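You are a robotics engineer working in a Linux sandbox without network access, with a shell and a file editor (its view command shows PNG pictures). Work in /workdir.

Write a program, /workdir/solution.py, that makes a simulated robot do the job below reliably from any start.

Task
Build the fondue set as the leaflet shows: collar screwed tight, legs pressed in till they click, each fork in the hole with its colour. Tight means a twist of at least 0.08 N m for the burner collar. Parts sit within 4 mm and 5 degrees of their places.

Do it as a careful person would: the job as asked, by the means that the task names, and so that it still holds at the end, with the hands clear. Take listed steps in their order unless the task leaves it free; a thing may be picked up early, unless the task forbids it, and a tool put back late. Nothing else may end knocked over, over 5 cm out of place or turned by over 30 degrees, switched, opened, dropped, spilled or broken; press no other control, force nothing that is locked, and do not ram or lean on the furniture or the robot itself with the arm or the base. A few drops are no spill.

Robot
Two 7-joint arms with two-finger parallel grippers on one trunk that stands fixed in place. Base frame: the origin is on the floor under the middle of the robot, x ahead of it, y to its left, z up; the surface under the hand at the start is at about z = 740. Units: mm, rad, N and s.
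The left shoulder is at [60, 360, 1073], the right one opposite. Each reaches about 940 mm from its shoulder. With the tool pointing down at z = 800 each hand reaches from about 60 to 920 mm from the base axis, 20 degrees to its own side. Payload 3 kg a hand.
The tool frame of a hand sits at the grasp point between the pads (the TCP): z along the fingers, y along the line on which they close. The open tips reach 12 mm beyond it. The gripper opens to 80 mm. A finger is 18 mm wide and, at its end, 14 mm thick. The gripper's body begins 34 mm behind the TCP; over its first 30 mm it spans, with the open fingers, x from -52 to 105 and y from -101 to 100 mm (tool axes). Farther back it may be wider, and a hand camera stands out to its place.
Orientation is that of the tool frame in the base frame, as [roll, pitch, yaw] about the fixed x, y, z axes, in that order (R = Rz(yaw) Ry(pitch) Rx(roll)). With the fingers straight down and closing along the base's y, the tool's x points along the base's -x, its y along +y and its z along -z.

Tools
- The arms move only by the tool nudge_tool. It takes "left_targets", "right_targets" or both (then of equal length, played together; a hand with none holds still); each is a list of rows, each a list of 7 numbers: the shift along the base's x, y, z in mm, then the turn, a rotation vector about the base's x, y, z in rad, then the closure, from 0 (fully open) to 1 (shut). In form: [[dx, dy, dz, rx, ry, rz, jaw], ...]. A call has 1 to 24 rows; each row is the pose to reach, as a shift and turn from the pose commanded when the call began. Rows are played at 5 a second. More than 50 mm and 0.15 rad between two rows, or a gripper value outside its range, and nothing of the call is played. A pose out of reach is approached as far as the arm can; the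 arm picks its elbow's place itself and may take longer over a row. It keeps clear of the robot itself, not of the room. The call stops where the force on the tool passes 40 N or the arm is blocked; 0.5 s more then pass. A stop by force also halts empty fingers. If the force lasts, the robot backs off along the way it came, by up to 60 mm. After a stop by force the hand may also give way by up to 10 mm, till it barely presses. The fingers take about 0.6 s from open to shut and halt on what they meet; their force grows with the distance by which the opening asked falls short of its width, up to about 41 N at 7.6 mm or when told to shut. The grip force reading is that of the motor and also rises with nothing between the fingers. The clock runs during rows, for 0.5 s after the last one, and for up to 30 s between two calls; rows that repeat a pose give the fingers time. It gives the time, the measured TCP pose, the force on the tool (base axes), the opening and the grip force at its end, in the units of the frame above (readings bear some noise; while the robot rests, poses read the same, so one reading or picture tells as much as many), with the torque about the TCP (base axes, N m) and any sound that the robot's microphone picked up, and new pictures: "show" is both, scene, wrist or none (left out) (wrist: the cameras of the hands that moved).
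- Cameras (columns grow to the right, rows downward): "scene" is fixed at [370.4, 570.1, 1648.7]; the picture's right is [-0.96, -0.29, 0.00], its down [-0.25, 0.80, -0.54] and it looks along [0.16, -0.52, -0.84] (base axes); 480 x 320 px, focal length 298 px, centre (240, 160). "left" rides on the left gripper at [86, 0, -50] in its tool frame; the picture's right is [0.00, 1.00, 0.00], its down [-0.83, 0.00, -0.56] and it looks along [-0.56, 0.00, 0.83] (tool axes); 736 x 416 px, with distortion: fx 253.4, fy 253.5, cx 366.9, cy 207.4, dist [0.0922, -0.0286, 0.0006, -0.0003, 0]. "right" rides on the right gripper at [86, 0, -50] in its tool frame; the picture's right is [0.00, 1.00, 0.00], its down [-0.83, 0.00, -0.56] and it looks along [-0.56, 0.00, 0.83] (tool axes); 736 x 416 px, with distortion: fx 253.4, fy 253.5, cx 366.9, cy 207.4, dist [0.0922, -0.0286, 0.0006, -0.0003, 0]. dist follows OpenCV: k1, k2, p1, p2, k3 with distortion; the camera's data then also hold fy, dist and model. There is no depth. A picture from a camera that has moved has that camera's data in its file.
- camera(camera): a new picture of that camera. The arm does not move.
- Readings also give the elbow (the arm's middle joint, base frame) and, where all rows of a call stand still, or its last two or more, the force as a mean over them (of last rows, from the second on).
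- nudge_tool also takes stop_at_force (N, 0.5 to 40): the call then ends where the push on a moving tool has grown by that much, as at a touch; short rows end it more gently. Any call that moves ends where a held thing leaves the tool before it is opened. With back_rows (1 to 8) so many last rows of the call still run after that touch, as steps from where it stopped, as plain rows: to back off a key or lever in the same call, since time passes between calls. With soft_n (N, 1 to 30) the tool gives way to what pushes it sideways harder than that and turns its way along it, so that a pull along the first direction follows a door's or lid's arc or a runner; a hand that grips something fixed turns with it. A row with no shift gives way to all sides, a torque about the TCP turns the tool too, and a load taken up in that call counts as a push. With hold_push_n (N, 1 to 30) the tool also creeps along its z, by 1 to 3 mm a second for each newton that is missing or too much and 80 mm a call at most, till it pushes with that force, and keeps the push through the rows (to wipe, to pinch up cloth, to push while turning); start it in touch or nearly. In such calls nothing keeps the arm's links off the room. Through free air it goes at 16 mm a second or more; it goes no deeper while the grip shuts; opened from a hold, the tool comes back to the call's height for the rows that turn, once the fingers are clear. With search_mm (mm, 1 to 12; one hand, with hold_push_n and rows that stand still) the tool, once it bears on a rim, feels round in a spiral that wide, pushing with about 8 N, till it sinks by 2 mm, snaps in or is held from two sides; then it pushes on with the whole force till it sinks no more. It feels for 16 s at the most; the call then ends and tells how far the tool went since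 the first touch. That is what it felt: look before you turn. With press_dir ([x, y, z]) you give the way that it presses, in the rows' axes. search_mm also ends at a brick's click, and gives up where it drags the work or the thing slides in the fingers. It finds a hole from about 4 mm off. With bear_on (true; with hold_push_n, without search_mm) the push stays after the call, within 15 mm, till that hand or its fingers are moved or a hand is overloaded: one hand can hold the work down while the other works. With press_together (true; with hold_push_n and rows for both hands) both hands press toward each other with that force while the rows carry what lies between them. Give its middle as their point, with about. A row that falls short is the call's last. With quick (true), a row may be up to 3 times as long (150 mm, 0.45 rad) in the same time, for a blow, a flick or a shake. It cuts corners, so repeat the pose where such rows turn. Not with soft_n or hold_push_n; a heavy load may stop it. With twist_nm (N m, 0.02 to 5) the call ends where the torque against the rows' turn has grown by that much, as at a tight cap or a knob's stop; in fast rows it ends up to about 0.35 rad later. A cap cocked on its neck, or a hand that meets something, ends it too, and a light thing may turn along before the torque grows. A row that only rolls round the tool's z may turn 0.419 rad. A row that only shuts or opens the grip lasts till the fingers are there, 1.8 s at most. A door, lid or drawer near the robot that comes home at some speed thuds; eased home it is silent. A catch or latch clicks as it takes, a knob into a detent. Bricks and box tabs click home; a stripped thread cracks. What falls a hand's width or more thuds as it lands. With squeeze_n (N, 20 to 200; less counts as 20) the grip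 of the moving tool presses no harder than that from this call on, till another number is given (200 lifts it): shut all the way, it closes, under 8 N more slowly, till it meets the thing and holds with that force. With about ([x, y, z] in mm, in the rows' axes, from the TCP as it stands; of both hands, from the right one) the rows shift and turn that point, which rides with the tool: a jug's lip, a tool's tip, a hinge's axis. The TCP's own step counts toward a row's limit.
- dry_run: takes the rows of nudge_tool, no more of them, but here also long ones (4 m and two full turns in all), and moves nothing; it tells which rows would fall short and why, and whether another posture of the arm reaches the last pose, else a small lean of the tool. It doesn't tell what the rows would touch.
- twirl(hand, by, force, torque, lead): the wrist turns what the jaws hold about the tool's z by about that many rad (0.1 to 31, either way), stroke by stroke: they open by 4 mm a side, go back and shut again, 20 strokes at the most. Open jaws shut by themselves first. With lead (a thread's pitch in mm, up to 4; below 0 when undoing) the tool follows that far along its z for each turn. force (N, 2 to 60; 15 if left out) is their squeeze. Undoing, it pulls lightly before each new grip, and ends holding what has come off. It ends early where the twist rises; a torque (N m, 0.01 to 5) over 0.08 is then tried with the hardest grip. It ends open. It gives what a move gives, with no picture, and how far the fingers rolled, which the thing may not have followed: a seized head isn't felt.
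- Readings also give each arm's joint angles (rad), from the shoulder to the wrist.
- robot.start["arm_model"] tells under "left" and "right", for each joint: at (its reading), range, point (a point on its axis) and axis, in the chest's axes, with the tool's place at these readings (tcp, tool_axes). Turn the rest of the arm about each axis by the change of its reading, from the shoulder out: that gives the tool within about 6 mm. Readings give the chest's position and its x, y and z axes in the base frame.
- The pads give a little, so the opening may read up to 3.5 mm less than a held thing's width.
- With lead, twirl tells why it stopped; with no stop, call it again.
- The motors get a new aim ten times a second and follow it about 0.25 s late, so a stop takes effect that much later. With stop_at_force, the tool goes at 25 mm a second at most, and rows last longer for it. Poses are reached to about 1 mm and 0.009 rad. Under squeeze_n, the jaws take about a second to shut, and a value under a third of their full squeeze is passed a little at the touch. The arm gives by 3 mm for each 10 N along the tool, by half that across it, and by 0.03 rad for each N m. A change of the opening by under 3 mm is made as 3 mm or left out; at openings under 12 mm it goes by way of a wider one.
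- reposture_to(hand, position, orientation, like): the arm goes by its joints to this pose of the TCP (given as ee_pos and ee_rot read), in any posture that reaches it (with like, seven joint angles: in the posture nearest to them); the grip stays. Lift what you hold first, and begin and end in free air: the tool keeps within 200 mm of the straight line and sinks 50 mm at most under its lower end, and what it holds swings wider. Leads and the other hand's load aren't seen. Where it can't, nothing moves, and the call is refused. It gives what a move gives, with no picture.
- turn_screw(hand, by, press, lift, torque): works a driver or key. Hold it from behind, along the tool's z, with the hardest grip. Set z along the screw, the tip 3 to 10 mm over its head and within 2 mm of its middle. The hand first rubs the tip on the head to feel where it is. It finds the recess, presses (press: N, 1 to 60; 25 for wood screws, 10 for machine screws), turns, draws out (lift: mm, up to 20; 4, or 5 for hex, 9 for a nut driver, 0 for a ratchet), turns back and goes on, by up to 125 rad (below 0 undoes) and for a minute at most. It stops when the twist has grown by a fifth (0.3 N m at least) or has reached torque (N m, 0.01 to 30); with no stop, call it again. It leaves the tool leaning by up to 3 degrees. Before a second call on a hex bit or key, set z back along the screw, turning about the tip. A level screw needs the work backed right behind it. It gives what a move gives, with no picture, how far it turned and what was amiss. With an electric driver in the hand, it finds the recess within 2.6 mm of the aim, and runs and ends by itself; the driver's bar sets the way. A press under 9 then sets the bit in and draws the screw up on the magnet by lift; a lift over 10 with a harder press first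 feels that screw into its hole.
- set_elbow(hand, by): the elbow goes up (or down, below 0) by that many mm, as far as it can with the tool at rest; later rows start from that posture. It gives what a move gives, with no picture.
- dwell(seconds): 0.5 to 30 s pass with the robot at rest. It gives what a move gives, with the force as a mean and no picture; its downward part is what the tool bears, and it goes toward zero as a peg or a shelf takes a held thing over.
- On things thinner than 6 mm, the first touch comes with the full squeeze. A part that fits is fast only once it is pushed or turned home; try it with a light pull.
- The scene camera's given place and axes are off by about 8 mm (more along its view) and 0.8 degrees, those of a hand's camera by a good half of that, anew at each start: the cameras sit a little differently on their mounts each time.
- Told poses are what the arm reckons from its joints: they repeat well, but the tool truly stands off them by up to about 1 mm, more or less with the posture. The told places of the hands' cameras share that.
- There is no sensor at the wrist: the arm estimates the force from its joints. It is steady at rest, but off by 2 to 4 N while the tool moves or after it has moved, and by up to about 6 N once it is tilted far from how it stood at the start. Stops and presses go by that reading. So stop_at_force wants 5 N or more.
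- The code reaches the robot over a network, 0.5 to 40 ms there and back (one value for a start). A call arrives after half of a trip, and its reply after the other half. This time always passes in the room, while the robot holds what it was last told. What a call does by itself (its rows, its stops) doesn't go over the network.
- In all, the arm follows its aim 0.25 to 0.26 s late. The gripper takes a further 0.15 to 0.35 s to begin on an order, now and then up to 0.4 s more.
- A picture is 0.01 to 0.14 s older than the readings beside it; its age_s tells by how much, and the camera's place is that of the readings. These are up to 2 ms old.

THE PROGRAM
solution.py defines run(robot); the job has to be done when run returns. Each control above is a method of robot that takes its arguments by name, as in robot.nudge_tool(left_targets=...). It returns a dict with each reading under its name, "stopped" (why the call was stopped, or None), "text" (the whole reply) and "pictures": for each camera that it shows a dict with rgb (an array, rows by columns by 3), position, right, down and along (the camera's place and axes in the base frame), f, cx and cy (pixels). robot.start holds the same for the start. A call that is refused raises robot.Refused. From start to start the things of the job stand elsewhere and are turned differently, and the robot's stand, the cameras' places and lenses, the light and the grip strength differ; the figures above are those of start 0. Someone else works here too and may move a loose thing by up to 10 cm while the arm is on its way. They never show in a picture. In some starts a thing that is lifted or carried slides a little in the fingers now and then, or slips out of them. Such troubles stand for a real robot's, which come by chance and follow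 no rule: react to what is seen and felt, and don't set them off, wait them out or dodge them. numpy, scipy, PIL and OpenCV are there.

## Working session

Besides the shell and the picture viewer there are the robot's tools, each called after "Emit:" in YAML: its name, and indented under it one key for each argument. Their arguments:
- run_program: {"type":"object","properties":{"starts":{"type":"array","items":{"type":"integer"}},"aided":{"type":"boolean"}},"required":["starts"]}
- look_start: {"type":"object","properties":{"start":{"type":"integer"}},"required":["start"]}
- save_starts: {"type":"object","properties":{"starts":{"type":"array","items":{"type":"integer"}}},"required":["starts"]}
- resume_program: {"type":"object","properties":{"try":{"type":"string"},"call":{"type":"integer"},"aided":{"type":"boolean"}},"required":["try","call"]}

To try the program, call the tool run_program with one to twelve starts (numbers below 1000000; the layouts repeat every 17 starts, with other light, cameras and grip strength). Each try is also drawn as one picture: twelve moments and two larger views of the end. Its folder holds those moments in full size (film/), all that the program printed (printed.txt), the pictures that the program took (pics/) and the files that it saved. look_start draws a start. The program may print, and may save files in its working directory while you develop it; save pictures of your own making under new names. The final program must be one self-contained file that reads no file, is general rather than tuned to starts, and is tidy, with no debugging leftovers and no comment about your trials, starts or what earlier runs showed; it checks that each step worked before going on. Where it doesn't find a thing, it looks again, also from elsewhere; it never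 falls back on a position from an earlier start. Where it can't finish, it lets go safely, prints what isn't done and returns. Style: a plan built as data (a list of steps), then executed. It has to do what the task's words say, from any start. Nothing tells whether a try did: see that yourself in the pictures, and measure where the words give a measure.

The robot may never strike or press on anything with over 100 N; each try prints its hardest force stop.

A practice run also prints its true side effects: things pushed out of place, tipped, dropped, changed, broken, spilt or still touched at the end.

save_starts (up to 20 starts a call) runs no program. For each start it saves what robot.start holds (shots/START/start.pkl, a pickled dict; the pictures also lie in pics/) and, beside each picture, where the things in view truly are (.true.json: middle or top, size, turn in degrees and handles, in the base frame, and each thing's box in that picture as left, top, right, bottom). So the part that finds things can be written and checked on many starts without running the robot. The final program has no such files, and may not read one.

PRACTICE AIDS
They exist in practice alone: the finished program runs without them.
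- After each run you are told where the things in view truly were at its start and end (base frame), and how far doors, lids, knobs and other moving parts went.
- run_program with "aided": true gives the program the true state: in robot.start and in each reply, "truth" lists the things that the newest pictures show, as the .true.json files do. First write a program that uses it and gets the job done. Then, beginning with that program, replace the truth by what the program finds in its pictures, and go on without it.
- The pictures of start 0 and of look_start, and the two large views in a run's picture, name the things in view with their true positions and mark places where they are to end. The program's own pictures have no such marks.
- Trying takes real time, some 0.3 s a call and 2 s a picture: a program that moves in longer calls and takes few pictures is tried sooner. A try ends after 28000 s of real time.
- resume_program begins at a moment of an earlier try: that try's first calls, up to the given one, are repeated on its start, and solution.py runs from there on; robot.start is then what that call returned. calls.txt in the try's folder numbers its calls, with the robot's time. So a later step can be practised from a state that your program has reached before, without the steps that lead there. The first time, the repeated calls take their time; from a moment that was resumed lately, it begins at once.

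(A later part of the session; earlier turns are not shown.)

```bash
cd /workdir; cat src/50_grips.py; cat dev/replay.py
```

```text
# --------------------------------------------------------------------------------------------- grips

@dataclass(eq=False)
class Grip:
    pose: np.ndarray                # the tool's pose in the part's frame
    width: float                    # of the part between the pads
    opening: float                  # of the fingers on the way in and out
    cost: float


def grips(places, tips, width, spare, yaws=(0,), tilts=(0, 0.3, -0.3), cost=0.0):
    """Grips at each of the places (poses on the part's foot), with the fingertips at the height tips."""
    return [Grip(place @ shift(z=tips + 12 * np.cos(tilt) + 9 * abs(np.sin(tilt))) @ turn(Z, yaw) @ turn(Y, tilt) @ DOWN,
                 width, width + spare, cost + 1.5 * abs(tilt)) for place, yaw, tilt in product(places, yaws, tilts)]


def rim(radius, *degrees):
    """Places on a circle, with their y along the radius."""
    return [turn(Z, np.radians(angle - 90)) @ shift(y=radius) for angle in degrees]


def slant_grips(heights, degrees, width, spare, cost=0.0, yaws=(0,)):
    """Grips on a part's axis, from along it (0 degrees) to across it and beyond; above 0 the camera is toward its top."""
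    return [Grip(shift(z=height) @ turn(Z, yaw) @ turn(Y, np.radians(angle)) @ DOWN @ shift(z=-4), width, width + spare,
                 cost + max(height - 170, 0) / 80) for height, angle, yaw in product(heights, degrees, yaws)]


def lying_grips(heights, tilts, cost, yaws=(0, np.pi), tips=(1.7,), width=2 * ROD_RADIUS):
    """Grips on a leg or a fork that lies on a top, with the fingertips just clear of that."""
    return [replace(grip, pose=inverse(shift(height, 0, ROD_RADIUS) @ LYING) @ grip.pose)
            for height, tip in product(heights, tips) for grip in grips(MIDDLE, tip, width, 14, yaws, tilts, cost + tip - tips[0])]


MIDDLE, BOTH_WAYS = [np.eye(4)], (0, np.pi)
GRIPS = {
    BURNER: grips(MIDDLE, 15, 53, 16, np.radians([0, 30, -30, 180, 150, -150])),
    CUP: grips(MIDDLE, 25, 44, 16),
    COLLAR: grips(MIDDLE, 11, 58, 16, tilts=(0,)) + grips(MIDDLE, 11, 58, 16, tilts=(0.3, -0.3), cost=20),
    SNUFFER: grips(MIDDLE, 12, 16, 16),
    LEG: grips(MIDDLE, 68, 12.4, 14, tilts=(0, 0.25, -0.25)) + lying_grips((78,), (0, 0.35, -0.35, 0.7, -0.7), 2),
    RING: grips(rim(60, 22.5, 67.5), 2, 32, 14, BOTH_WAYS, (0, 0.15, -0.15)),
    # The pot's wall has twelve flats; on a corner between two, the pads would turn it.
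    POT: [grip for degrees, cost in ((45, 0), (75, 0.3), (105, 0.3), (135, 0.3), (165, 0.9))
          for grip in grips(rim(68, degrees, -degrees), 52, 3, 18, BOTH_WAYS, cost=cost)],
    BOWL: grips(MIDDLE, 25, 56, 12, tilts=(0, 0.3, -0.3, 0.55, -0.55, 0.8, -0.8))
    + grips(rim(26.4, 90), 27, 3, 12, BOTH_WAYS, cost=0.4),
    RAIL: [grip for x in (0, -20, -40, -55, -70, -85, 40, 55, 70, 85)
           for grip in grips([shift(x)], 24, 44, 14, BOTH_WAYS, (0, 0.35, -0.35, 0.6, -0.6, 0.8, -0.8), abs(x) / 30)],
    # At 74 degrees the hand's camera sees the tines and the hole between the fingers.
    **dict.fromkeys(FORKS.values(), slant_grips((203, 188, 170, 152, 137), (74,), 12.3, 7) + lying_grips((200, 175, 150), (-0.28,), 0.8, (0,))
                    + slant_grips((200, 145), (105, 90, 60, 45, -90, -70, -50), 12.3, 7, 3) + lying_grips((200, 150), (0, 0.5, -0.5), 3.5)),
}
GRIPS[RAIL] += [replace(grip, pose=grip.pose @ turn(X, side), cost=grip.cost + 1.5)
                for grip in GRIPS[RAIL] if grip.pose[2, 2] < -0.9 for side in (0.12, -0.12)]
# Grips that only serve to get a fallen part onto a clear spot, or back onto its foot.
SLANTS = [side * angle for side in (1, -1) for angle in (22, 30, 38, 46, 54, 64, 76, 90, 105, 120, 135, 150, 165, 180)]
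RESCUE_GRIPS = {
    **GRIPS,
    BURNER: slant_grips((14,), SLANTS, 53, 14, 0, np.arange(24) * np.pi / 12),
    CUP: slant_grips((18,), SLANTS, 44, 14),
    COLLAR: slant_grips((14,), SLANTS, 58, 14, 0, (0, np.pi / 12)),
    SNUFFER: slant_grips((21,), SLANTS, 16, 14) + slant_grips((8,), SLANTS, 34, 14, 1),
    BOWL: slant_grips((30, 21), SLANTS, 56, 14),
    # To turn the rail over, it is stood on end and gripped anew across its other faces.
    RAIL: GRIPS[RAIL] + [replace(grip, pose=roll @ grip.pose) for roll in RAIL_TURNS[:4] for x, tilt in product((-85, -65, 65, 85), (0.5, 0.8, 1.05))
                         for grip in grips([shift(x)], 18, 44, 14, (0,), (tilt * np.sign(x),), 2)
                         + grips([shift(x)], 18, 44, 14, (np.pi,), (-tilt * np.sign(x),), 2)],
    LEG: lying_grips((16, 24, 35, 52, 70, 81, 89), np.linspace(-1, 1, 9), 0, tips=(1.7, 4.2)),
    **dict.fromkeys(FORKS.values(), lying_grips((130, 145, 160, 175, 190, 206), np.linspace(-1, 1, 9), 0, tips=(1.7, 4.2))
                    + lying_grips((105, 85, 65), np.linspace(-0.9, 0.9, 7), 3, width=3)),
}


def clear_of_itself(choices):
    """Leaves out the grips in which the hand would meet the part anywhere but between the fingers."""
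    def fits(tree, grip):
        return tree.query(apply(grip.pose, PALM))[0].min() > 4 and tree.query(apply(grip.pose, hand_skin(grip.opening)))[0].min() > 1

    return {kind: list(filter(partial(fits, cKDTree(kind.skin)), choice)) for kind, choice in choices.items()}


GRIPS, RESCUE_GRIPS = clear_of_itself(GRIPS), clear_of_itself(RESCUE_GRIPS)
STANDOFF = 100.0
LEAST_SPARE = 6.0       # by so much the fingers are wider open than the part, where there is no room for more


class Stance:
    """The ways in which an arm might hold a part at one pose: each grip with each turn that leaves the part the same.

    The costs come from the joints at first; the clearance is added only for the ways that get checked.
    """

    def __init__(self, room, kind, pose, choice, tried=()):
        self.room, self.choice = room, choice
        count = kind.folds or 24
        if not kind.folds and lean(pose) > 0.2:
            pose = pose @ turn(Z, np.arctan2(pose[2, 1], pose[2, 0]))
        self.poses = pose @ turn(Z, np.arange(count) * 2 * np.pi / count)
        self.tools = self.poses @ np.array([grip.pose for grip in choice])[:, None]
        self.costs, self.checked = np.full(self.tools.shape[:2], np.inf), set()
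        self.postures = np.zeros(self.costs.shape + (2, 7))
        level = (self.tools[..., 2, 2] < 0.15) & (np.abs(self.tools[..., 2, 1]) < 0.13)
        if level.any():
            arm, tools = room.arm, self.tools[level]
            joints, leeway = arm.solve(tools)
            above, leeway_above = arm.track(raised(tools, STANDOFF), joints)
            leeway = np.minimum(leeway, leeway_above + 0.02)
            costs = 5 * np.maximum(0.35 - leeway, 0) + 0.1 * np.abs(joints[:, 6] - (arm.low[6] + arm.high[6]) / 2) - 0.2 * joints[:, 3]
            costs += 0.003 * np.maximum(-arm.side * spot(tools)[:, 1] - 100, 0)
            self.costs[level], self.postures[level] = np.where(leeway > 0.06, costs + 0.6, np.inf), np.stack([joints, above], 1)
        self.costs += [[0.8 * tried.count((room.arm, grip))] for grip in choice]
        if kind in FORKS.values() and lean(pose) < 0.2:     # a fork stands steadiest if the hand is in line with the rail
            self.costs += 6 * np.abs(self.tools[..., :3, 1] @ room.scene.board.pose[:3, 0])

    def check(self, way):
        """Adds the clearance to the cost of a way; tells whether that was news."""
        if way in self.checked:
            return False
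        self.checked.add(way)
        heights = np.array([3, 12, 35, 65, STANDOFF])
        low, high = self.postures[way]
        skin = hand_skin(self.choice[way[0]].width + LEAST_SPARE)
        gaps = self.room.gaps(raised(self.tools[way], heights), low + np.outer(heights / STANDOFF, high - low), skin, 12)
        clear = gaps.min() >= 2 and apply(self.tools[way], skin)[:, 2].min() > self.room.scene.floor + 0.5
        self.costs[way] += 0.2 * (12 - gaps[1:].min()) + max(4 - gaps.min(), 0) if clear else np.inf
        return True


@dataclass
class Hold:
    """A way to hold a part at a pose."""
    arm: Arm
    grip: Grip
    pose: np.ndarray
    posture: np.ndarray             # of the arm, STANDOFF above that
    cost: float


def cheapest(*stances):
    """The Hold at the first stance whose grip suits all the stances best, or None."""
    first = stances[0]
    while True:
        totals = sum(stance.costs.min(1) for stance in stances) + [grip.cost for grip in first.choice]
        best = np.argmin(totals)
        if np.isinf(totals[best]):
            return None
        ways = [(best, np.argmin(stance.costs[best])) for stance in stances]
        if not any([stance.check(way) for stance, way in zip(stances, ways)]):
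            return Hold(first.room.arm, first.choice[best], first.poses[ways[0][1]], first.postures[ways[0]][1], totals[best])


def best_of(holds):
    return min(filter(None, holds), key=lambda hold: hold.cost, default=None)


def free_spots(scene, thing, wish, pitch=None):
    """Poses in which the thing could rest on a clear part of the table, the nearest to a wished place first."""
    kind = thing.kind
    rest = turn(Y, np.pi / 2 * (kind in RODS) if pitch is None else pitch)
    rest = raised(rest, -apply(rest, kind.skin)[:, 2].min())
    yaws = np.arange(1 if kind.folds != 1 and lean(rest) < 0.1 else 12) * np.pi / 6
    x, y, yaw = (grid.ravel() for grid in np.meshgrid(np.arange(scene.low[0] + 50, 820, 35), np.arange(-560, 600, 35), yaws))
    poses = shift(x, y, scene.level) @ turn(Z, yaw) @ shift(*-apply(rest, [kind.middle])[0, :2]) @ rest
    outline = apply(poses, kind.skin[::1 + len(kind.skin) // 40])
    tree = cKDTree(np.concatenate([other.cloud[::3, :2] for other in scene.others(thing)]))
    gaps = np.minimum(tree.query(outline[..., :2], distance_upper_bound=50)[0], outline[..., 0] - scene.low[0]).min(-1).clip(0, 50)
    costs = length(np.c_[x, y] - wish[:2]) - 4 * gaps
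    return poses[gaps > 22][np.argsort(costs[gaps > 22])]


def some_of(spots, count):
    """The first few spots, and ever fewer of the later ones."""
    picks = (np.arange(count) ** 1.6).astype(int)
    return spots[picks[picks < len(spots)]]


def stances(scene, thing, pose, choice=None, obstacles=None):
    """The Stance of each arm at a pose of the thing."""
    return [Stance(Room(scene, arm, obstacles or scene.others(thing), mind_partner=False), thing.kind, pose,
                   choice or GRIPS[thing.kind], thing.tried if pose is thing.pose else ()) for arm in scene.arms]


def plan_carry(scene, thing, goal, later=None):
    """How to take a thing to its goal: (Hold, None), or (Hold, pose on the table) if it has to be set down first.

    With later, the other things as they will stand by then, only such a first move is meant for now.
    """
    if thing.toppled:
        raise Refusal("it has fallen over")
    picks, puts = stances(scene, thing, thing.pose), stances(scene, thing, goal, obstacles=later)
    for put in puts:
        put.costs += max(thing.fitters.count(put.room.arm) - 1, 0)
    direct = best_of(map(cheapest, stances(scene, thing, thing.pose, obstacles=later) if later else picks, puts))
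    firsts, lasts = best_of(map(cheapest, picks)), best_of(map(cheapest, puts))
    if not lasts:
        raise Hopeless("no hand can put it in place")
    if not firsts:
        raise Refusal("no hand can take it")
    best, stop, worth = direct, None, direct.cost - 1.2 if direct else np.inf
    for tried, pose in enumerate(some_of(free_spots(scene, thing, (thing.centre + spot(goal)) / 2 - (80, 0, 0)), 90)):
        if worth < lasts.cost + 0.7 + 0.05 * tried:
            break
        stops = stances(scene, thing, pose, obstacles=later)
        second = best_of(map(cheapest, stops, puts))
        if second and second.cost < worth:
            first = best_of(map(cheapest, picks, stances(scene, thing, pose) if later else stops))
            if first and first.cost - firsts.cost < worth:
                best, stop, worth = first, pose, max(second.cost, first.cost - firsts.cost)
    if not best:
        raise Refusal("there is no way to carry it")
    return best, stop


def plan_rescue(scene, thing, least=0):
    """How to get a fallen thing onto a clear spot at least so far off: (Hold, pose there), or None.

    A toppled one goes onto its foot, else onto the edge of that, from where it rights itself, else onto its side or end.
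    """
    choice = RESCUE_GRIPS[thing.kind]
    picks = stances(scene, thing, thing.pose, choice)
    if not best_of(map(cheapest, picks)):
        return None
    wish = (thing.centre + (scene.low[0] + 180, 0, 0)) / 2
    upright = stances(scene, thing, free_spots(scene, thing, wish)[0], choice)
    for pitch in (None,) if not thing.toppled else (0, np.pi / 2, -np.pi / 2) if thing.kind is RAIL else (0, 0.4, np.pi / 2):
        spots = free_spots(scene, thing, wish, pitch)
        for pose in some_of(spots[length(spot(spots) - thing.centre) > least], 20 if pitch else 8):
            stops = stances(scene, thing, pose, choice)
            hold = best_of(map(cheapest, picks, stops))
            if hold and (lean(pose) < 1 or not thing.toppled or best_of(map(cheapest, stops, upright))):
                return hold, pose
    return None
from lib import *
import json
KINDS = {k.name: k for k in list(globals().values()) + list(FORKS.values()) if isinstance(k, Kind)}
class Fake:
    class Refused(Exception): pass
    def __init__(s, n=0): s.start = pickle.load(open(f'/workdir/shots/{n}/start.pkl', 'rb'))
class Run:
    def __init__(s, name):
        s.dir = sorted(glob.glob(f'/workdir/runs/{name}*'))[0]; s.log = pickle.load(open(s.dir + '/log.pkl', 'rb')); s.fits = s.log['fits']
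        cams = [int(l.split()[0]) for l in open(s.dir + '/calls.txt') if l.split()[-1] == 'camera']
        pics = sorted((f for f in glob.glob(s.dir + '/pics/*.png') if not os.path.basename(f).startswith('000')), key=lambda f: int(os.path.basename(f).split('_')[0]))
        s.pics = dict(zip(cams[::-1], pics[::-1]))
    def scene(s, st):
        sc = Scene(Fake()); sc.level, sc.floor, sc.low, sc.high = st['level'], st['floor'], st['low'], st['high']
        sc.things = [Thing(KINDS[k], p, q) for k, p, q in st['things']]; sc.board = sc.things[0]
        for a, (m, j, h, g, l) in zip(sc.arms, st['arms']): a.mount, a.jaw, a.held, a.grip, a.span, a.first_grip = m, j, None if h is None else sc.things[h], g, l, g
        return sc
    def view(s, sc, i):
        f = s.pics[i['n']]; P = json.load(open(f[:-3] + 'json'))
        P['rgb'] = cv2.imread(f)[..., ::-1]; sc.arms[0].readings.update(i['arms'])
        skin = np.concatenate([a.skin() for a in sc.arms])
        return View(P, i['tool'], i['mount'], i['hand'], skin[length(skin - spot(i['tool'] @ i['mount'])) > 45])
    def load(s, n, kind=None, which=0):
        f = [f for f in s.fits if f['n'] == n and (kind is None or kind in f['kind'])][which]; sc = s.scene(f['state']); V = [s.view(sc, i) for i in f['views']]
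        things = [sc.things[k] for k in f['things']]; sc.expose(V, *things)
        return f, sc, V, KINDS.get(f['kind']) or Kind('base', np.zeros((1, 3)), [f['edges']]), things
def pic_view(R, n, mounts=None):
    f = R.pics[n]; P = json.load(open(f[:-3] + 'json')); P['rgb'] = cv2.imread(f)[..., ::-1]; hand = 'left' if 'left' in f else 'right'
    sc = Scene(Fake()); arm = sc.arms[hand == 'right']
    cam = shift(*P['position']); cam[:3, :3] = Rotation.from_matrix(np.transpose([P[k] for k in ('right', 'down', 'along')])).as_matrix()
    tool = cam @ inverse(arm.mount); v = View(P, tool, mounts[hand] if mounts else arm.mount, hand, apply(tool, hand_skin(80)[length(hand_skin(80) - spot(arm.mount)) > 45])); v.hide_behind(np.zeros((0, 3)), 10); v.n = n; v.age = P['age_s']
    return v
if __name__ == '__main__':
    R = Run(sys.argv[1]); ims = []; size = int(os.environ.get('S', 420))
    for a in sys.argv[2:]:
        n, *k = a.split(':'); f, sc, V, kind, th = R.load(int(n), k[0] if k else None, -1)
        for v in V if os.environ.get('ALL') else V[-1:]: ims.append(overlay(v, [(kind, f['best'])], size, pad=int(os.environ.get('PAD', 15)), full=bool(os.environ.get('FULL'))))
    montage('a', ims, min(len(ims), int(os.environ.get('C', 3))))
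```

```bash
cd /workdir; cat src/40_scene.py
```

```text
# --------------------------------------------------------------------------------------------- scene

@dataclass(eq=False)
class Thing:
    kind: Kind
    pose: np.ndarray
    seat: np.ndarray = None         # once it is built in: its pose in the board's frame
    lost: bool = False              # it has fallen or been moved, and pose is only where it last was
    doubts: int = 0                 # how often a close look has failed to make it out
    put_off: bool = False           # building it in has failed, so others of its kind go first
    places: list = field(default_factory=list)      # the poses from which it was taken and for which it was meant
    tried: list = field(default_factory=list)       # the arms and grips that have gone for it where it lies
    fitters: list = field(default_factory=list)     # the arms that have tried to build it in

    @property
    def cloud(self):
        return apply(self.pose, self.kind.skin)

    @property
    def centre(self):
        return apply(self.pose, [self.kind.middle])[0]

    @property
    def toppled(self):
        return self.kind in TUMBLED and lean(self.pose) > 0.6

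    @property
    def looks(self):
        return TUMBLED[self.kind] if self.toppled else self.kind


class Scene:
    """The robot, the table and what is known of the things on it."""

    def __init__(self, robot):
        readings = dict(robot.start)
        self.robot = robot
        self.arms = [Arm(robot, name, readings) for name in ("left", "right")]
        self.level = TABLE_LEVEL
        self.floor = TABLE_LEVEL + 130      # the hands stay above this until the things are known
        self.low, self.high = np.array([300.0, -690.0]), np.array([900.0, 700.0])
        self.things, self.board = [], None

    @property
    def time(self):
        return self.arms[0].readings["t"]

    def partner(self, arm):
        return self.arms[arm is self.arms[0]]

    def built(self, *kinds):
        names = [kind.name for kind in kinds]
        return [thing for thing in self.things if thing.seat is not None and (not kinds or thing.kind.name in names)]

    def loose(self, kind):
        return [thing for thing in self.things if thing.seat is None and thing.kind is kind]

    def lost(self):
        return [thing for thing in self.things if thing.lost]

    def others(self, *things):
        return [thing for thing in self.things if thing not in things]

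    def place_board(self, pose):
        for thing in self.built():
            thing.pose = pose @ thing.seat

    def set_seat(self, thing, seat):
        """Notes that a thing is built in, or with None that it is not. The board's edges under built things do not show."""
        thing.seat, bare = seat, np.ones(len(BOARD.edges), bool)
        for part in self.built()[1:]:
            bare &= cKDTree(apply(part.seat, part.kind.skin)).query(BOARD.edges[:, :3])[0] > 5
        self.board.kind = replace(BOARD, outlines=[BOARD.edges[bare]], hub=0)
        self.place_board(self.board.pose)

    def look(self, arm):
        picture = self.robot.camera(camera=arm.name)["pictures"][arm.name]
        skin = np.concatenate([each.skin() for each in self.arms])
        return View(picture, arm.pose, arm.mount, arm.name, skin[length(skin - spot(arm.pose @ arm.mount)) > 45])

    def expose(self, views, *things, allowance=10.0):
        """Prepares views for a look at these things: all the others may hide them."""
        clutter = np.concatenate([np.zeros((0, 3))] + [thing.cloud for thing in self.others(*things)])
        for view in views:
            view.hide_behind(clutter, allowance)

    def fit(self, views, guess, *things):
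        """Improves and judges a guess about these things, if enough of them shows; returns the guess."""
        self.expose(views, *things)
        if max(view.edge_support(guess.kind.edges, guess.pose)[1] for view in views) >= 0.05:
            guess.veils = {view: view.veil for view in views}
            home_in(views, guess)
            with remounted(views, adjust(views, [guess])):
                guess.merit = likeness(views, guess.kind, guess.best, close=True)
        return guess


class Room:
    """What one arm has to keep clear of."""

    def __init__(self, scene, arm, things, mind_partner=True):
        self.scene, self.arm = scene, arm
        self.trees = [(cKDTree(np.concatenate([thing.cloud for thing in things])), 0)] if things else []
        if mind_partner:
            partner = cKDTree(scene.partner(arm).skin())
            berth = np.clip(partner.query(arm.skin())[0].min() - 25, 15, 45)       # narrower if the arms are close already
            self.trees.append((partner, berth))

    def distances(self, points, far):
        """From each point to the table, the walls beside and behind it and the things, but far at the most."""
        x, y, z = np.moveaxis(points, -1, 0)
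        gaps = np.minimum(np.minimum(z - self.scene.floor, far), np.minimum(y - self.scene.low[1], self.scene.high[0] - x))
        for tree, berth in self.trees:
            near = ((points > tree.mins - far - berth) & (points < tree.maxes + far + berth)).all(-1)
            gaps[near] = np.minimum(gaps[near], tree.query(points[near], distance_upper_bound=far + berth)[0] - berth)
        return gaps

    def gaps(self, poses, joints, skin, far):
        """The least clearance of the hand's skin and of the arm at each pose; all but the fingers keep an extra margin."""
        points = apply(poses, skin)
        hand = np.minimum(self.distances(points, far + 2.5) - 2.5 * (skin[:, 2] < -33), points[..., 0] - TRUNK_FRONT)
        links = self.distances(self.arm.links(joints), far + 80) - LINK_RADII - 9
        return np.minimum(hand.min(-1), links.min(-1)).clip(max=far)


# -------------------------------------------------------------------------------------------- travel

def moving_skin(arm):
    skin = hand_skin(arm.opening)[::2]
    return np.r_[skin, apply(inverse(arm.grip), arm.held.kind.skin)] if arm.held else skin


def crossing(arm, start, start_joints, end, end_joints, pace, straight):
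    """Rows that turn the tool as the joints would, on a straight line or else on the joints' own arc."""
    offset = spot(end) - spot(start)
    swing = max(np.abs(end_joints - start_joints).max(), length(turn_between(start, end)))
    shares = np.r_[0, paced(1.3 * length(offset), 1.2 * swing, pace)][:, None]
    joints = start_joints + shares * (end_joints - start_joints)
    poses = arm.chain(joints)[2]
    errors = [np.r_[spot(want) - spot(got), turn_between(got, want)] for want, got in ((start, poses[0]), (end, poses[-1]))]
    errors = (1 - shares) * errors[0] + shares * errors[1]
    places = spot(start) + shares * offset if straight else spot(poses) + errors[:, :3]
    poses = turn(errors[:, 3:]) @ poses
    poses[:, :3, 3] = places
    return poses[1:], joints[1:]


def route(room, goal, posture, in_need=False):
    """The lowest way up, across and down to a goal that keeps its distance: poses, and a posture for each; or None.

    In need, it may pass things more closely, run at a slant, and turn the tool where a joint would reach its limit.
    """
    arm = room.arm
    start, skin = arm.pose, moving_skin(arm)
    margin, pace = (20, 28) if arm.held else (35, 44)
    ends, postures = np.array([start, goal]), np.array([arm.joints, posture])
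    allowed = np.minimum(room.gaps(ends, postures, skin, 10) - 2, 4 if in_need else 8)
    best, widest = None, 6
    heights = spot(ends)[:, 2]
    sags = (1, 0.5, 0) if (arm.held or in_need) and np.ptp(heights) > 60 else (0,)
    for rise, sag, (straight, pull) in product((0, 30, 65, 100, 135, 175, 240), sags, ((True, 0), (False, 0), (False, 0.15))):
        vias = ends.copy()
        vias[:, :2, 3] += pull * (arm.shoulder[:2] + (420, 0) - spot(ends)[:, :2])
        vias[:, 2, 3] = heights.max() + rise + sag * (heights - heights.max())
        tops, leeway = arm.track(vias, postures)
        if leeway.min() < 0.02:
            if not in_need:
                continue
            tops = np.clip(tops, arm.low + 0.1, arm.high - 0.1)
            vias[leeway < 0.02] = arm.chain(tops)[2][leeway < 0.02]
        up, down = glide(start, vias[0], pace), glide(vias[1], goal, pace)
        rising, sinking = np.linspace(postures[0], tops[0], len(up)), np.linspace(tops[1], posture, len(down))
        across, joints = crossing(arm, vias[0], tops[0], vias[1], tops[1], pace, straight)
        joints, leeway = arm.track(across, joints)
        gap = room.gaps(across, joints, skin, margin).min() if leeway.min() >= 0.02 else 0
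        if gap > widest and (np.array([room.gaps(*way, skin, 10).min() for way in ((up, rising), (down, sinking))]) >= allowed).all():
            best, widest = (np.r_[up, across, down], np.r_[rising, joints, sinking]), gap
            if gap >= margin - 1:
                break
    return best


def mend_posture(room, planned):
    """Brings the elbow back to where it was planned, if there is room for the swing that this gives the tool."""
    arm, skin = room.arm, moving_skin(room.arm)
    planned = arm.track(arm.pose[None], planned[None], 4)[0][0]
    if np.abs(arm.joints - planned).max() > 0.25:
        points = apply(arm.chain(np.linspace(arm.joints, planned, 7))[2], skin)
        if length(points - points[0]).max() < room.gaps(arm.pose[None], arm.joints[None], skin, 45)[0] - 8:
            arm.take_posture(planned)
    return np.abs(arm.joints - planned).max() < 0.5


def travel(scene, arm, goal, posture=None):
    """Takes the hand, with what it holds, to a pose in free air. Where the arm strays from the plan, it plans anew."""
    if posture is None:
        posture = arm.solve(goal[None])[0][0]
    room = Room(scene, arm, scene.others(arm.held))
    for _ in range(4):
        way = route(room, goal, posture) or route(room, goal, posture, in_need=True)
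        if not way:
            raise Trouble(f"the {arm.name} arm finds no way")
        poses, postures = way
        swing = np.cumsum(np.abs(np.diff(postures, axis=0)).max(1))
        *stretches, last = np.array_split(np.arange(len(poses)), np.searchsorted(swing, np.arange(0.6, swing[-1] - 0.15, 0.6)) + 1)
        if all(arm.reaches(poses[rows], 12, 0.1) and mend_posture(room, postures[rows[-1]]) for rows in stretches if len(rows)):
            if arm.reaches(np.r_[poses[last], [goal]], 12, 0.1):
                break
    if length(spot(goal) - spot(arm.pose)) > 20:
        raise Trouble(f"the {arm.name} arm fell short")
    mend_posture(room, posture)
    if not arm.is_at(goal, 2.5, 0.025):
        arm.move(goal, 10)


def park(scene, arm):
    home = shift(370, max(620 * arm.side, scene.low[1] + 190), scene.level + 360) @ DOWN
    if length(spot(arm.pose) - spot(home)) > 20:
        travel(scene, arm, home)


def from_eye(arm, eyes, azimuths, tilts):
    """Tool poses that put the camera at the eyes; at tilt 0 the fingers point down, below 0 the camera looks up more."""
    return shift(*np.moveaxis(np.asarray(eyes, float), -1, 0)) @ turn(Z, azimuths) @ turn(Y, tilts) @ DOWN @ shift(*-spot(arm.mount))


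def look_at(scene, arm, point, earlier=(), distances=(150, 210, 280, 360), elevation=0.6):
    """A view of a point from as near as the arm can get, if possible at right angles to the earlier views."""
    azimuth, slope, distance = (grid.ravel() for grid in np.meshgrid(np.arange(24) * np.pi / 12, (0.4, 0.6, 0.85, 1.15), distances))
    sights = np.c_[np.cos(slope) * np.cos(azimuth), np.cos(slope) * np.sin(azimuth), -np.sin(slope)]
    eyes = point - distance[:, None] * sights
    room, skin = Room(scene, arm, scene.others(arm.held)), moving_skin(arm) if arm.held else hand_skin(FULL_OPENING)
    rays = point - np.linspace(45, distance, 50).T[..., None] * sights[:, None]
    costs = distance / 200 + np.abs(slope - elevation) + 5.0 * (room.distances(rays, 9).min(-1) < 9)
    for view in earlier:
        costs += 2.5 * (unit(sights[:, :2]) @ unit((point - spot(view.camera))[:2])) ** 2
    index, swing, tilt = (grid.ravel() for grid in np.meshgrid(np.arange(len(eyes)), (0, 0.6, -0.6), (0.2, 0, -0.35, -0.7)))
    tools = from_eye(arm, eyes[index], azimuth[index] + swing, tilt)
    x, y, depth = (sights[index, None] @ (tools @ arm.mount)[:, :3, :3])[:, 0].T
    costs = costs[index] + 0.4 * np.abs(swing) + 0.3 * np.abs(tilt) + 0.5 * np.abs(y / depth)
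    framed = (np.abs(x) < 0.9 * depth) & (y > -0.5 * depth) & (y < 0.25 * depth) & (length(spot(tools) - arm.shoulder) < 950)
    order = np.flatnonzero(framed)[np.argsort(costs[framed])]
    for some in np.array_split(order, len(order) // 60 + 1):
        joints, leeway = arm.solve(tools[some])
        for tool, posture in zip(tools[some][leeway > 0.2], joints[leeway > 0.2]):
            if room.gaps(tool[None], posture[None], skin, 25)[0] >= 25:
                with suppress(Trouble):
                    travel(scene, arm, tool, posture)
                    if arm.jaw > 0.1 and not arm.held:
                        arm.set_opening(FULL_OPENING)       # gets the fingers out of the picture's middle
                    return scene.look(arm)
    raise Refusal(f"the {arm.name} camera cannot get a view")


# -------------------------------------------------------------------------------------------- survey

ABSENT = 0.2        # a part with less likeness than this is not there
LIKELY = 0.3        # the least likeness that is worth a closer look
PRESENT = 0.42      # the least likeness, in close views, of a part that is where it should be
SURE = 0.5          # the likeness at which a part that is searched for needs no second look
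INVENTORY = [(POT, 1), (RING, 1), (RAIL, 1), (BOWL, 3), (LEAFLET, 1), (FULL_BLOCK, 1), *((kind, 1) for kind in FORKS.values()),
             (CUP, 1), (BURNER, 1), (COLLAR, 1), (SNUFFER, 1)]


def nearest_arm(scene, point):
    arm = min(scene.arms, key=lambda each: length(point - each.shoulder))
    park(scene, scene.partner(arm))
    return arm


def sweep_table(scene, aside=0):
    """Views of the whole table."""
    views = []
    for arm, (inner, outer) in zip(scene.arms, ((90, 400), (-200, -540))):
        park(scene, scene.partner(arm))
        for x, y, tilt in ((430, inner, 0.25), (590, inner, 0.03), (590, outer, 0.03), (430, outer, 0.25)):
            eye = x + abs(aside) / 2, max(y + aside, scene.low[1] + 150), scene.level + 315
            travel(scene, arm, from_eye(arm, eye, 0, tilt))
            views.append(scene.look(arm))
    scene.expose(views)
    return views


def calibrate_cameras(scene, rough, far):
    """Looks at the board from all sides with both cameras; tells whether the views agree on it."""
    views = []
    for arm in scene.arms[::-1]:
        park(scene, scene.partner(arm))
        target = spot(rough) + (-20, 40 * arm.side, 0)
        azimuth = np.arctan2(*(target - arm.shoulder)[1::-1])
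        for swing, tilt, distance in ((0, -0.35, 280), (-1.2, 0, 250), (0, 0.3, 250), (1.2, 0, 250)):
            tool = from_eye(arm, target, azimuth + swing * arm.side, tilt)
            tool = shift(*-distance * (tool @ arm.mount)[:3, 2]) @ tool
            tool = raised(tool, max(0, scene.floor + 35 - spot(tool)[2]))
            if arm.solve(tool[None])[1][0] > 0.1:
                travel(scene, arm, tool)
                views.append(scene.look(arm))
    scene.expose(views)
    merit, pose, mounts = calibrate(views, far, [rough, rough @ turn(Z, np.pi)])
    if merit > 0.45:
        for arm in scene.arms:
            arm.mount = mounts[arm.name]
        scene.board = Thing(BOARD, pose, np.eye(4))
        scene.things.append(scene.board)
        scene.level = spot(pose)[2] - BOARD_TOP
    return scene.board is not None


def find(scene, views, kind, count):
    """The poses of count parts of a kind; where the views leave doubt, it takes closer ones and adds them."""
    rest, low, high = raised(kind.rest, scene.level), scene.low + (5, 30), scene.high - 30
    for attempt in range(3):
        scene.expose(views)
        found = search(views, kind, rest, low, high, count + 1)
        merits = [merit for merit, _ in found] + [0] * (count + 1)
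        if merits[count - 1] > max(SURE - 0.06 * attempt, merits[count] * (1.1 - 0.05 * attempt)):
            return [pose for _, pose in found[:count]]
        for merit, pose in found[count - 1:] if merits[count - 1] > LIKELY else ():
            if merit > merits[count - 1] - 0.1:
                point = apply(pose, [kind.middle])[0]
                views.append(look_at(scene, nearest_arm(scene, point), point, views[-1:] * attempt, (250, 320, 400), 1.0))
        if merits[count - 1] <= LIKELY:
            views += sweep_table(scene, (70, -70, 35)[attempt])
    raise Trouble(f"the {kind.name} cannot be found")


def survey(scene):
    """Calibrates the cameras and finds everything on the table."""
    for aside in (0, 70, -70):
        views = sweep_table(scene, aside)
        low, high = table_outline(views, scene.level)
        if any(calibrate_cameras(scene, pose, views) for _, pose in search(views, BOARD, raised(BOARD.rest, scene.level), low, high, 2)):
            break
    else:
        raise Trouble("the board cannot be found")
    for view in views:
        view.mount = next(arm.mount for arm in scene.arms if arm.name == view.hand)
    scene.low, scene.high = table_outline(views, scene.level)
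    for kind, count in INVENTORY:
        for pose in find(scene, views, kind, count):
            if kind is FULL_BLOCK:
                scene.things += [Thing(LEG_BLOCK, pose)] + [Thing(LEG, pose @ hole) for hole in BLOCK_HOLES]
            else:
                scene.things.append(Thing(kind, pose))
    racks = np.array([scene.loose(kind)[0].pose for kind in FORKS.values()]) @ inverse(FORK_IN_RACK)
    scene.things.append(Thing(FORK_RACK, shift(*np.median(spot(racks), 0)) @ turn(Z, np.median(heading(racks)))))
    scene.floor = scene.level
```

```bash
cd /workdir; awk -F'[][]' '$2>=288 && $2<=302' runs/046_start145/log.txt | cut -c1-200; grep -h "inserted at" runs/04[46]*/log.txt | head -0; for r in runs/044*; do awk '/=== .*stand leg/{f=1} /=== .*pot ring/{f=0} f && /inserted at/' $r/log.txt; done | cut -c1-70 | head -50; cd dev; cat lib.py | head -40
```

```text
[288]     fallen stand leg 3 30 0.18 [502.  24. 777.] 93 None
[288]     fit stand leg x3 0.46 d [ 0.01  0.37 -0.01] [-0.  -0.  -0.2]
[288]   found again stand leg [501.5  24.4 777.1] lean 94 board [-42.  14.  11.] None
[288]   pick left [502.  24. 777.] cost 3.4 grip [10.  0. 78.] z [-0.94  0.   -0.34] q [ 0.51  0.21  0.16  2.42  0.88  0.25 -1.41]
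[295]     fit stand leg x1 0.54 d [ 0.65 -0.14  0.08] [-0.  -0.  -1.6]
[295]     fit stand leg x1 0.54 d [ 0.01 -0.    0.06] [-0. -0.  0.]
[295]     fit stand leg x1 -1.00 d [0. 0. 0.] [0. 0. 0.]
[295]     fit stand leg x1 -1.00 d [0. 0. 0.] [0. 0. 0.]
[295]     fit red fork x1 -1.00 d [0. 0. 0.] [0. 0. 0.]
[295]     fit green fork x1 -1.00 d [0. 0. 0.] [0. 0. 0.]
[295]     fit white fork x1 -1.00 d [0. 0. 0.] [0. 0. 0.]
[295]     fit purple fork x1 -1.00 d [0. 0. 0.] [0. 0. 0.]
[297]     fit stand leg x1 0.42 d [ 0.38 -1.24  0.02] [0.  0.  0.5]
[297]     fit stand leg x2 0.49 d [-0.04  0.17 -0.12] [ 0.   0.  -0.3]
[299]     fit stand leg x1 0.34 d [-0.    1.15 -0.27] [ 0.   0.  -1.1]
[299]     fit stand leg x2 0.39 d [ 0.43 -0.55 -0.1 ] [ 0.  -0.  -0.6]
[300]   picked: op 11.6 F [1.  0.2 0.2] M [ 0.11  0.04 -0.2 ]
[302]     fit stand leg x1 0.22 d [0.06 0.76 0.11] [-0.  -0.   0.3]
[302]     fit stand leg x1 0.27 d [-0.28  0.22 -0.39] [-0.1 -0.   2.4]
[302]     fit stand leg x1 -1.00 d [0. 0. 0.] [0. 0. 0.]
[302]     fit stand leg x1 -1.00 d [0. 0. 0.] [0. 0. 0.]
[302]     fit red fork x1 -1.00 d [0. 0. 0.] [0. 0. 0.]
[302]     fit green fork x1 -1.00 d [0. 0. 0.] [0. 0. 0.]
[302]     fit white fork x1 -1.00 d [0. 0. 0.] [0. 0. 0.]
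[302]     fit purple fork x1 -1.00 d [0. 0. 0.] [0. 0. 0.]
[302]   insert
[272]   inserted at [-0.53  0.92  2.65] F [ 1.  -1.1  1.3]
[301]   inserted at [-1.06  0.6   2.46] F [ 1.2 -0.5  2.6]
[324]   inserted at [-0.04 -0.09  2.27] F [ 0.8 -0.3  0.1]
[352]   inserted at [-0.68  0.63  2.46] F [ 1.5 -1.1  0.5]
[202]   inserted at [-0.61 -0.33  2.71] F [-0.1  0.3  0.9]
[228]   inserted at [ 0.02 -1.37  2.63] F [-0.2 -0.5  2. ]
[257]   inserted at [-0.28  0.22  1.92] F [-0.5 -0.7  1.4]
[287]   inserted at [-0.51 -0.2   2.56] F [0.5 1.1 2.7]
[234]   inserted at [-0.17  0.64  2.46] F [ 1.  -1.9  0. ]
[259]   inserted at [ 0.3  -0.24  2.32] F [0.3 0.7 2.5]
[284]   inserted at [-0.04 -0.    2.21] F [1.6 0.4 0.7]
[307]   inserted at [ 0.08 -0.01  2.44] F [ 0.8 -0.8  2. ]
[246]   inserted at [ 0.11 -0.4   2.07] F [-2.5  0.  -1.1]
[268]   inserted at [-0.41 -0.04  2.33] F [ 1.  -0.7 -0.4]
[293]   inserted at [-0.61 -0.73  2.08] F [-1.2 -1.1  0.8]
[325]   inserted at [0.32 0.6  2.25] F [-1.2  0.7 -0.4]
[228]   inserted at [0.58 0.33 2.53] F [-0.1 -0.4  1.4]
[251]   inserted at [ 0.37 -0.21  2.37] F [-0.3 -0.7  1.8]
[273]   inserted at [-0.54  0.26  2.34] F [ 0.3 -1.1  1.2]
[296]   inserted at [0.04 0.63 2.56] F [ 0.2 -0.6  1.7]
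[192]   inserted at [-0.51 -0.27  2.22] F [1.6 1.8 0.9]
[223]   inserted at [-0.4  -0.22  2.24] F [-0.8  1.   3. ]
[248]   inserted at [-0.58 -0.38  2.12] F [-0.2 -0.9  2.6]
[278]   inserted at [0.05 0.37 2.29] F [-1.  -0.2  1. ]
[261]   inserted at [-0.03 -0.39  1.85] F [1.2 0.3 0. ]
[284]   inserted at [-0.12 -0.4   2.33] F [ 0.3 -1.6 -0.4]
[313]   inserted at [ 0.06 -0.15  2.16] F [-1.4 -0.5  2.4]
[344]   inserted at [-0.22 -0.55  2.32] F [ 2.5 -0.7  2.2]
[215]   inserted at [-0.47 -0.04  2.49] F [-0.6  0.7  0.8]
[255]   inserted at [0.   0.23 2.44] F [ 0.5 -0.4  1. ]
[284]   inserted at [-0.65 -0.3   2.31] F [1.  1.5 0. ]
[306]   inserted at [-0.16 -0.    2.37] F [ 0.2  1.6 -0.2]
[260]   inserted at [ 0.35 -0.63  2.04] F [ 1.6  2.3 -0.7]
[284]   inserted at [-0.07 -0.89  2.38] F [ 1.2  1.1 -0.4]
[306]   inserted at [-0.34 -0.22  1.8 ] F [-0.5  0.5 -1.6]
[330]   inserted at [ 0.26 -0.3   1.98] F [ 0.  -0.5 -0.5]
[255]   inserted at [-0.28  0.33  2.59] F [-0.6 -0.9  0.5]
[287]   inserted at [-0.92 -0.2   2.51] F [ 1.  -2.5  0.1]
[316]   inserted at [-0.43  0.06  2.34] F [ 0.5 -1.3  1.3]
[338]   inserted at [-0.38 -0.42  2.51] F [ 0.4 -0.1  1.2]
[268]   inserted at [-0.61  0.29  2.06] F [ 2.3 -0.7  1.1]
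[313]   inserted at [-0.38  0.93 -3.94] F [1.6 1.4 0.5]
[191]   inserted at [-0.02 -0.08  2.08] F [-1.3 -0.2  2.7]
[213]   inserted at [-0.25 -0.27  2.24] F [-0.7 -0.2  3.5]
[243]   inserted at [-0.27 -0.21  2.19] F [-0.8 -0.2  3.5]
[274]   inserted at [-0.35 -0.15  1.98] F [-0.3 -1.8  1.9]
import sys, glob, pickle, time, os
for _f in sorted(glob.glob('/workdir/src/*.py')):
    exec(compile(open(_f).read(), _f, 'exec'), globals())
np.set_printoptions(precision=2, suppress=True, linewidth=200)
def save(n, im): cv2.imwrite(f'/workdir/tmp/{n}.png', np.ascontiguousarray(im[..., ::-1]))
NOM = np.array([[0, -.8274, -.5616, 86], [1, 0, 0, 0], [0, -.5616, .8274, -50], [0, 0, 0, 1.]])
def P4(p, R):
    M = np.eye(4); M[:3, :3] = R; M[:3, 3] = p; return M
def fingers0(op):
    f = np.r_[box_skin((-10, 0, -6), (10, 14, 12)), box_skin((-10, 4, -20), (10, 20, -6)), box_skin((-10, 6, -36), (10, 26, -20))] + (0, op / 2, 0)
    return np.r_[f, f * (1, -1, 1), box_skin((-22, -101, -60), (22, 101, -34))]
CALS = pickle.load(open('/workdir/dev/cals.pkl', 'rb'))
def dataset(s, cal=True):
    D, T, A = pickle.load(open(glob.glob(f'/workdir/runs/00[67]_start{s}/data.pkl')[0], 'rb'))
    out = []
    for tag, h, P, pose, op in D:
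        e = CALS[s][4:10] if h == 'left' else CALS[s][10:16]
        tool = P4(*pose)
        v = View(P, tool, NOM @ twist(np.r_[e[:3], e[3:] / 100]) if cal else NOM, h, apply(tool, fingers0(op))); v.tag = tag
        v.hide_behind(np.zeros((0, 3)), 10); out.append(v)
    return out, T
def truth_pose(t, table=740):
    n = t['name']; c = np.array(t['centre'], float); yaw = np.radians(t['yaw']); base = shift(c[0], c[1], table)
    if n == 'fondue board': return BOARD, base @ turn(Z, yaw + np.pi / 2) @ shift(z=BOARD_TOP)
    if n == 'burner bowl': return BURNER, base @ turn(Z, yaw + np.pi / 2) @ shift(29.3)
    if n == 'cheese pot': return POT, base @ turn(Z, yaw - np.pi / 2) @ shift(-39.5)
    if n == 'fork rail': return RAIL, base @ turn(Z, yaw + np.pi / 2)
    if n == 'stand leg': return LEG, base @ shift(z=7)
    if 'dipping' in n: return FORKS[n.split()[0]], base @ turn(Z, yaw + np.pi / 2) @ shift(107.5, 0, 20) @ LYING
    k = {'fuel cup': CUP, 'snuffer': SNUFFER, 'pot ring': RING, 'pickle bowl': BOWL, 'burner collar': COLLAR}[n]
    return k, base @ turn(Z, yaw)
def overlay(view, items, size=300, pad=12, full=False):
    pts = []
    for kind, pose in items:
        _, u, _, seen = view.trace(kind.edges, pose); pts.append(u[seen])
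    u = np.concatenate(pts) if pts else np.zeros((0, 2))
    if full or not len(u): lo = np.zeros(2, int); hi = view.size
    else: lo = np.maximum(u.min(0) - pad, 0).astype(int); hi = np.minimum(u.max(0) + pad, view.size).astype(int)
    k = size / max(hi - lo)
    im = np.clip(cv2.resize(view.image[lo[1]:hi[1], lo[0]:hi[0]], None, fx=k, fy=k, interpolation=cv2.INTER_CUBIC), 0, 255).astype(np.uint8)
```

```bash
cd /workdir/dev; ALL=1 S=500 C=3 python3 replay.py 046_start145 295:leg 299:leg 288:leg; ls /workdir/runs/046_start145/ /workdir/runs/046_start145/film | head -30
```

```text
/workdir/runs/046_start145/:
calls.txt
film
film.png
log.pkl
log.txt
pics
printed.txt
solution.py

/workdir/runs/046_start145/film:
00_0s.png
01_44s.png
02_69s.png
03_104s.png
04_173s.png
05_259s.png
06_353s.png
07_490s.png
08_679s.png
09_886s.png
10_983s.png
11_1144s.png
```

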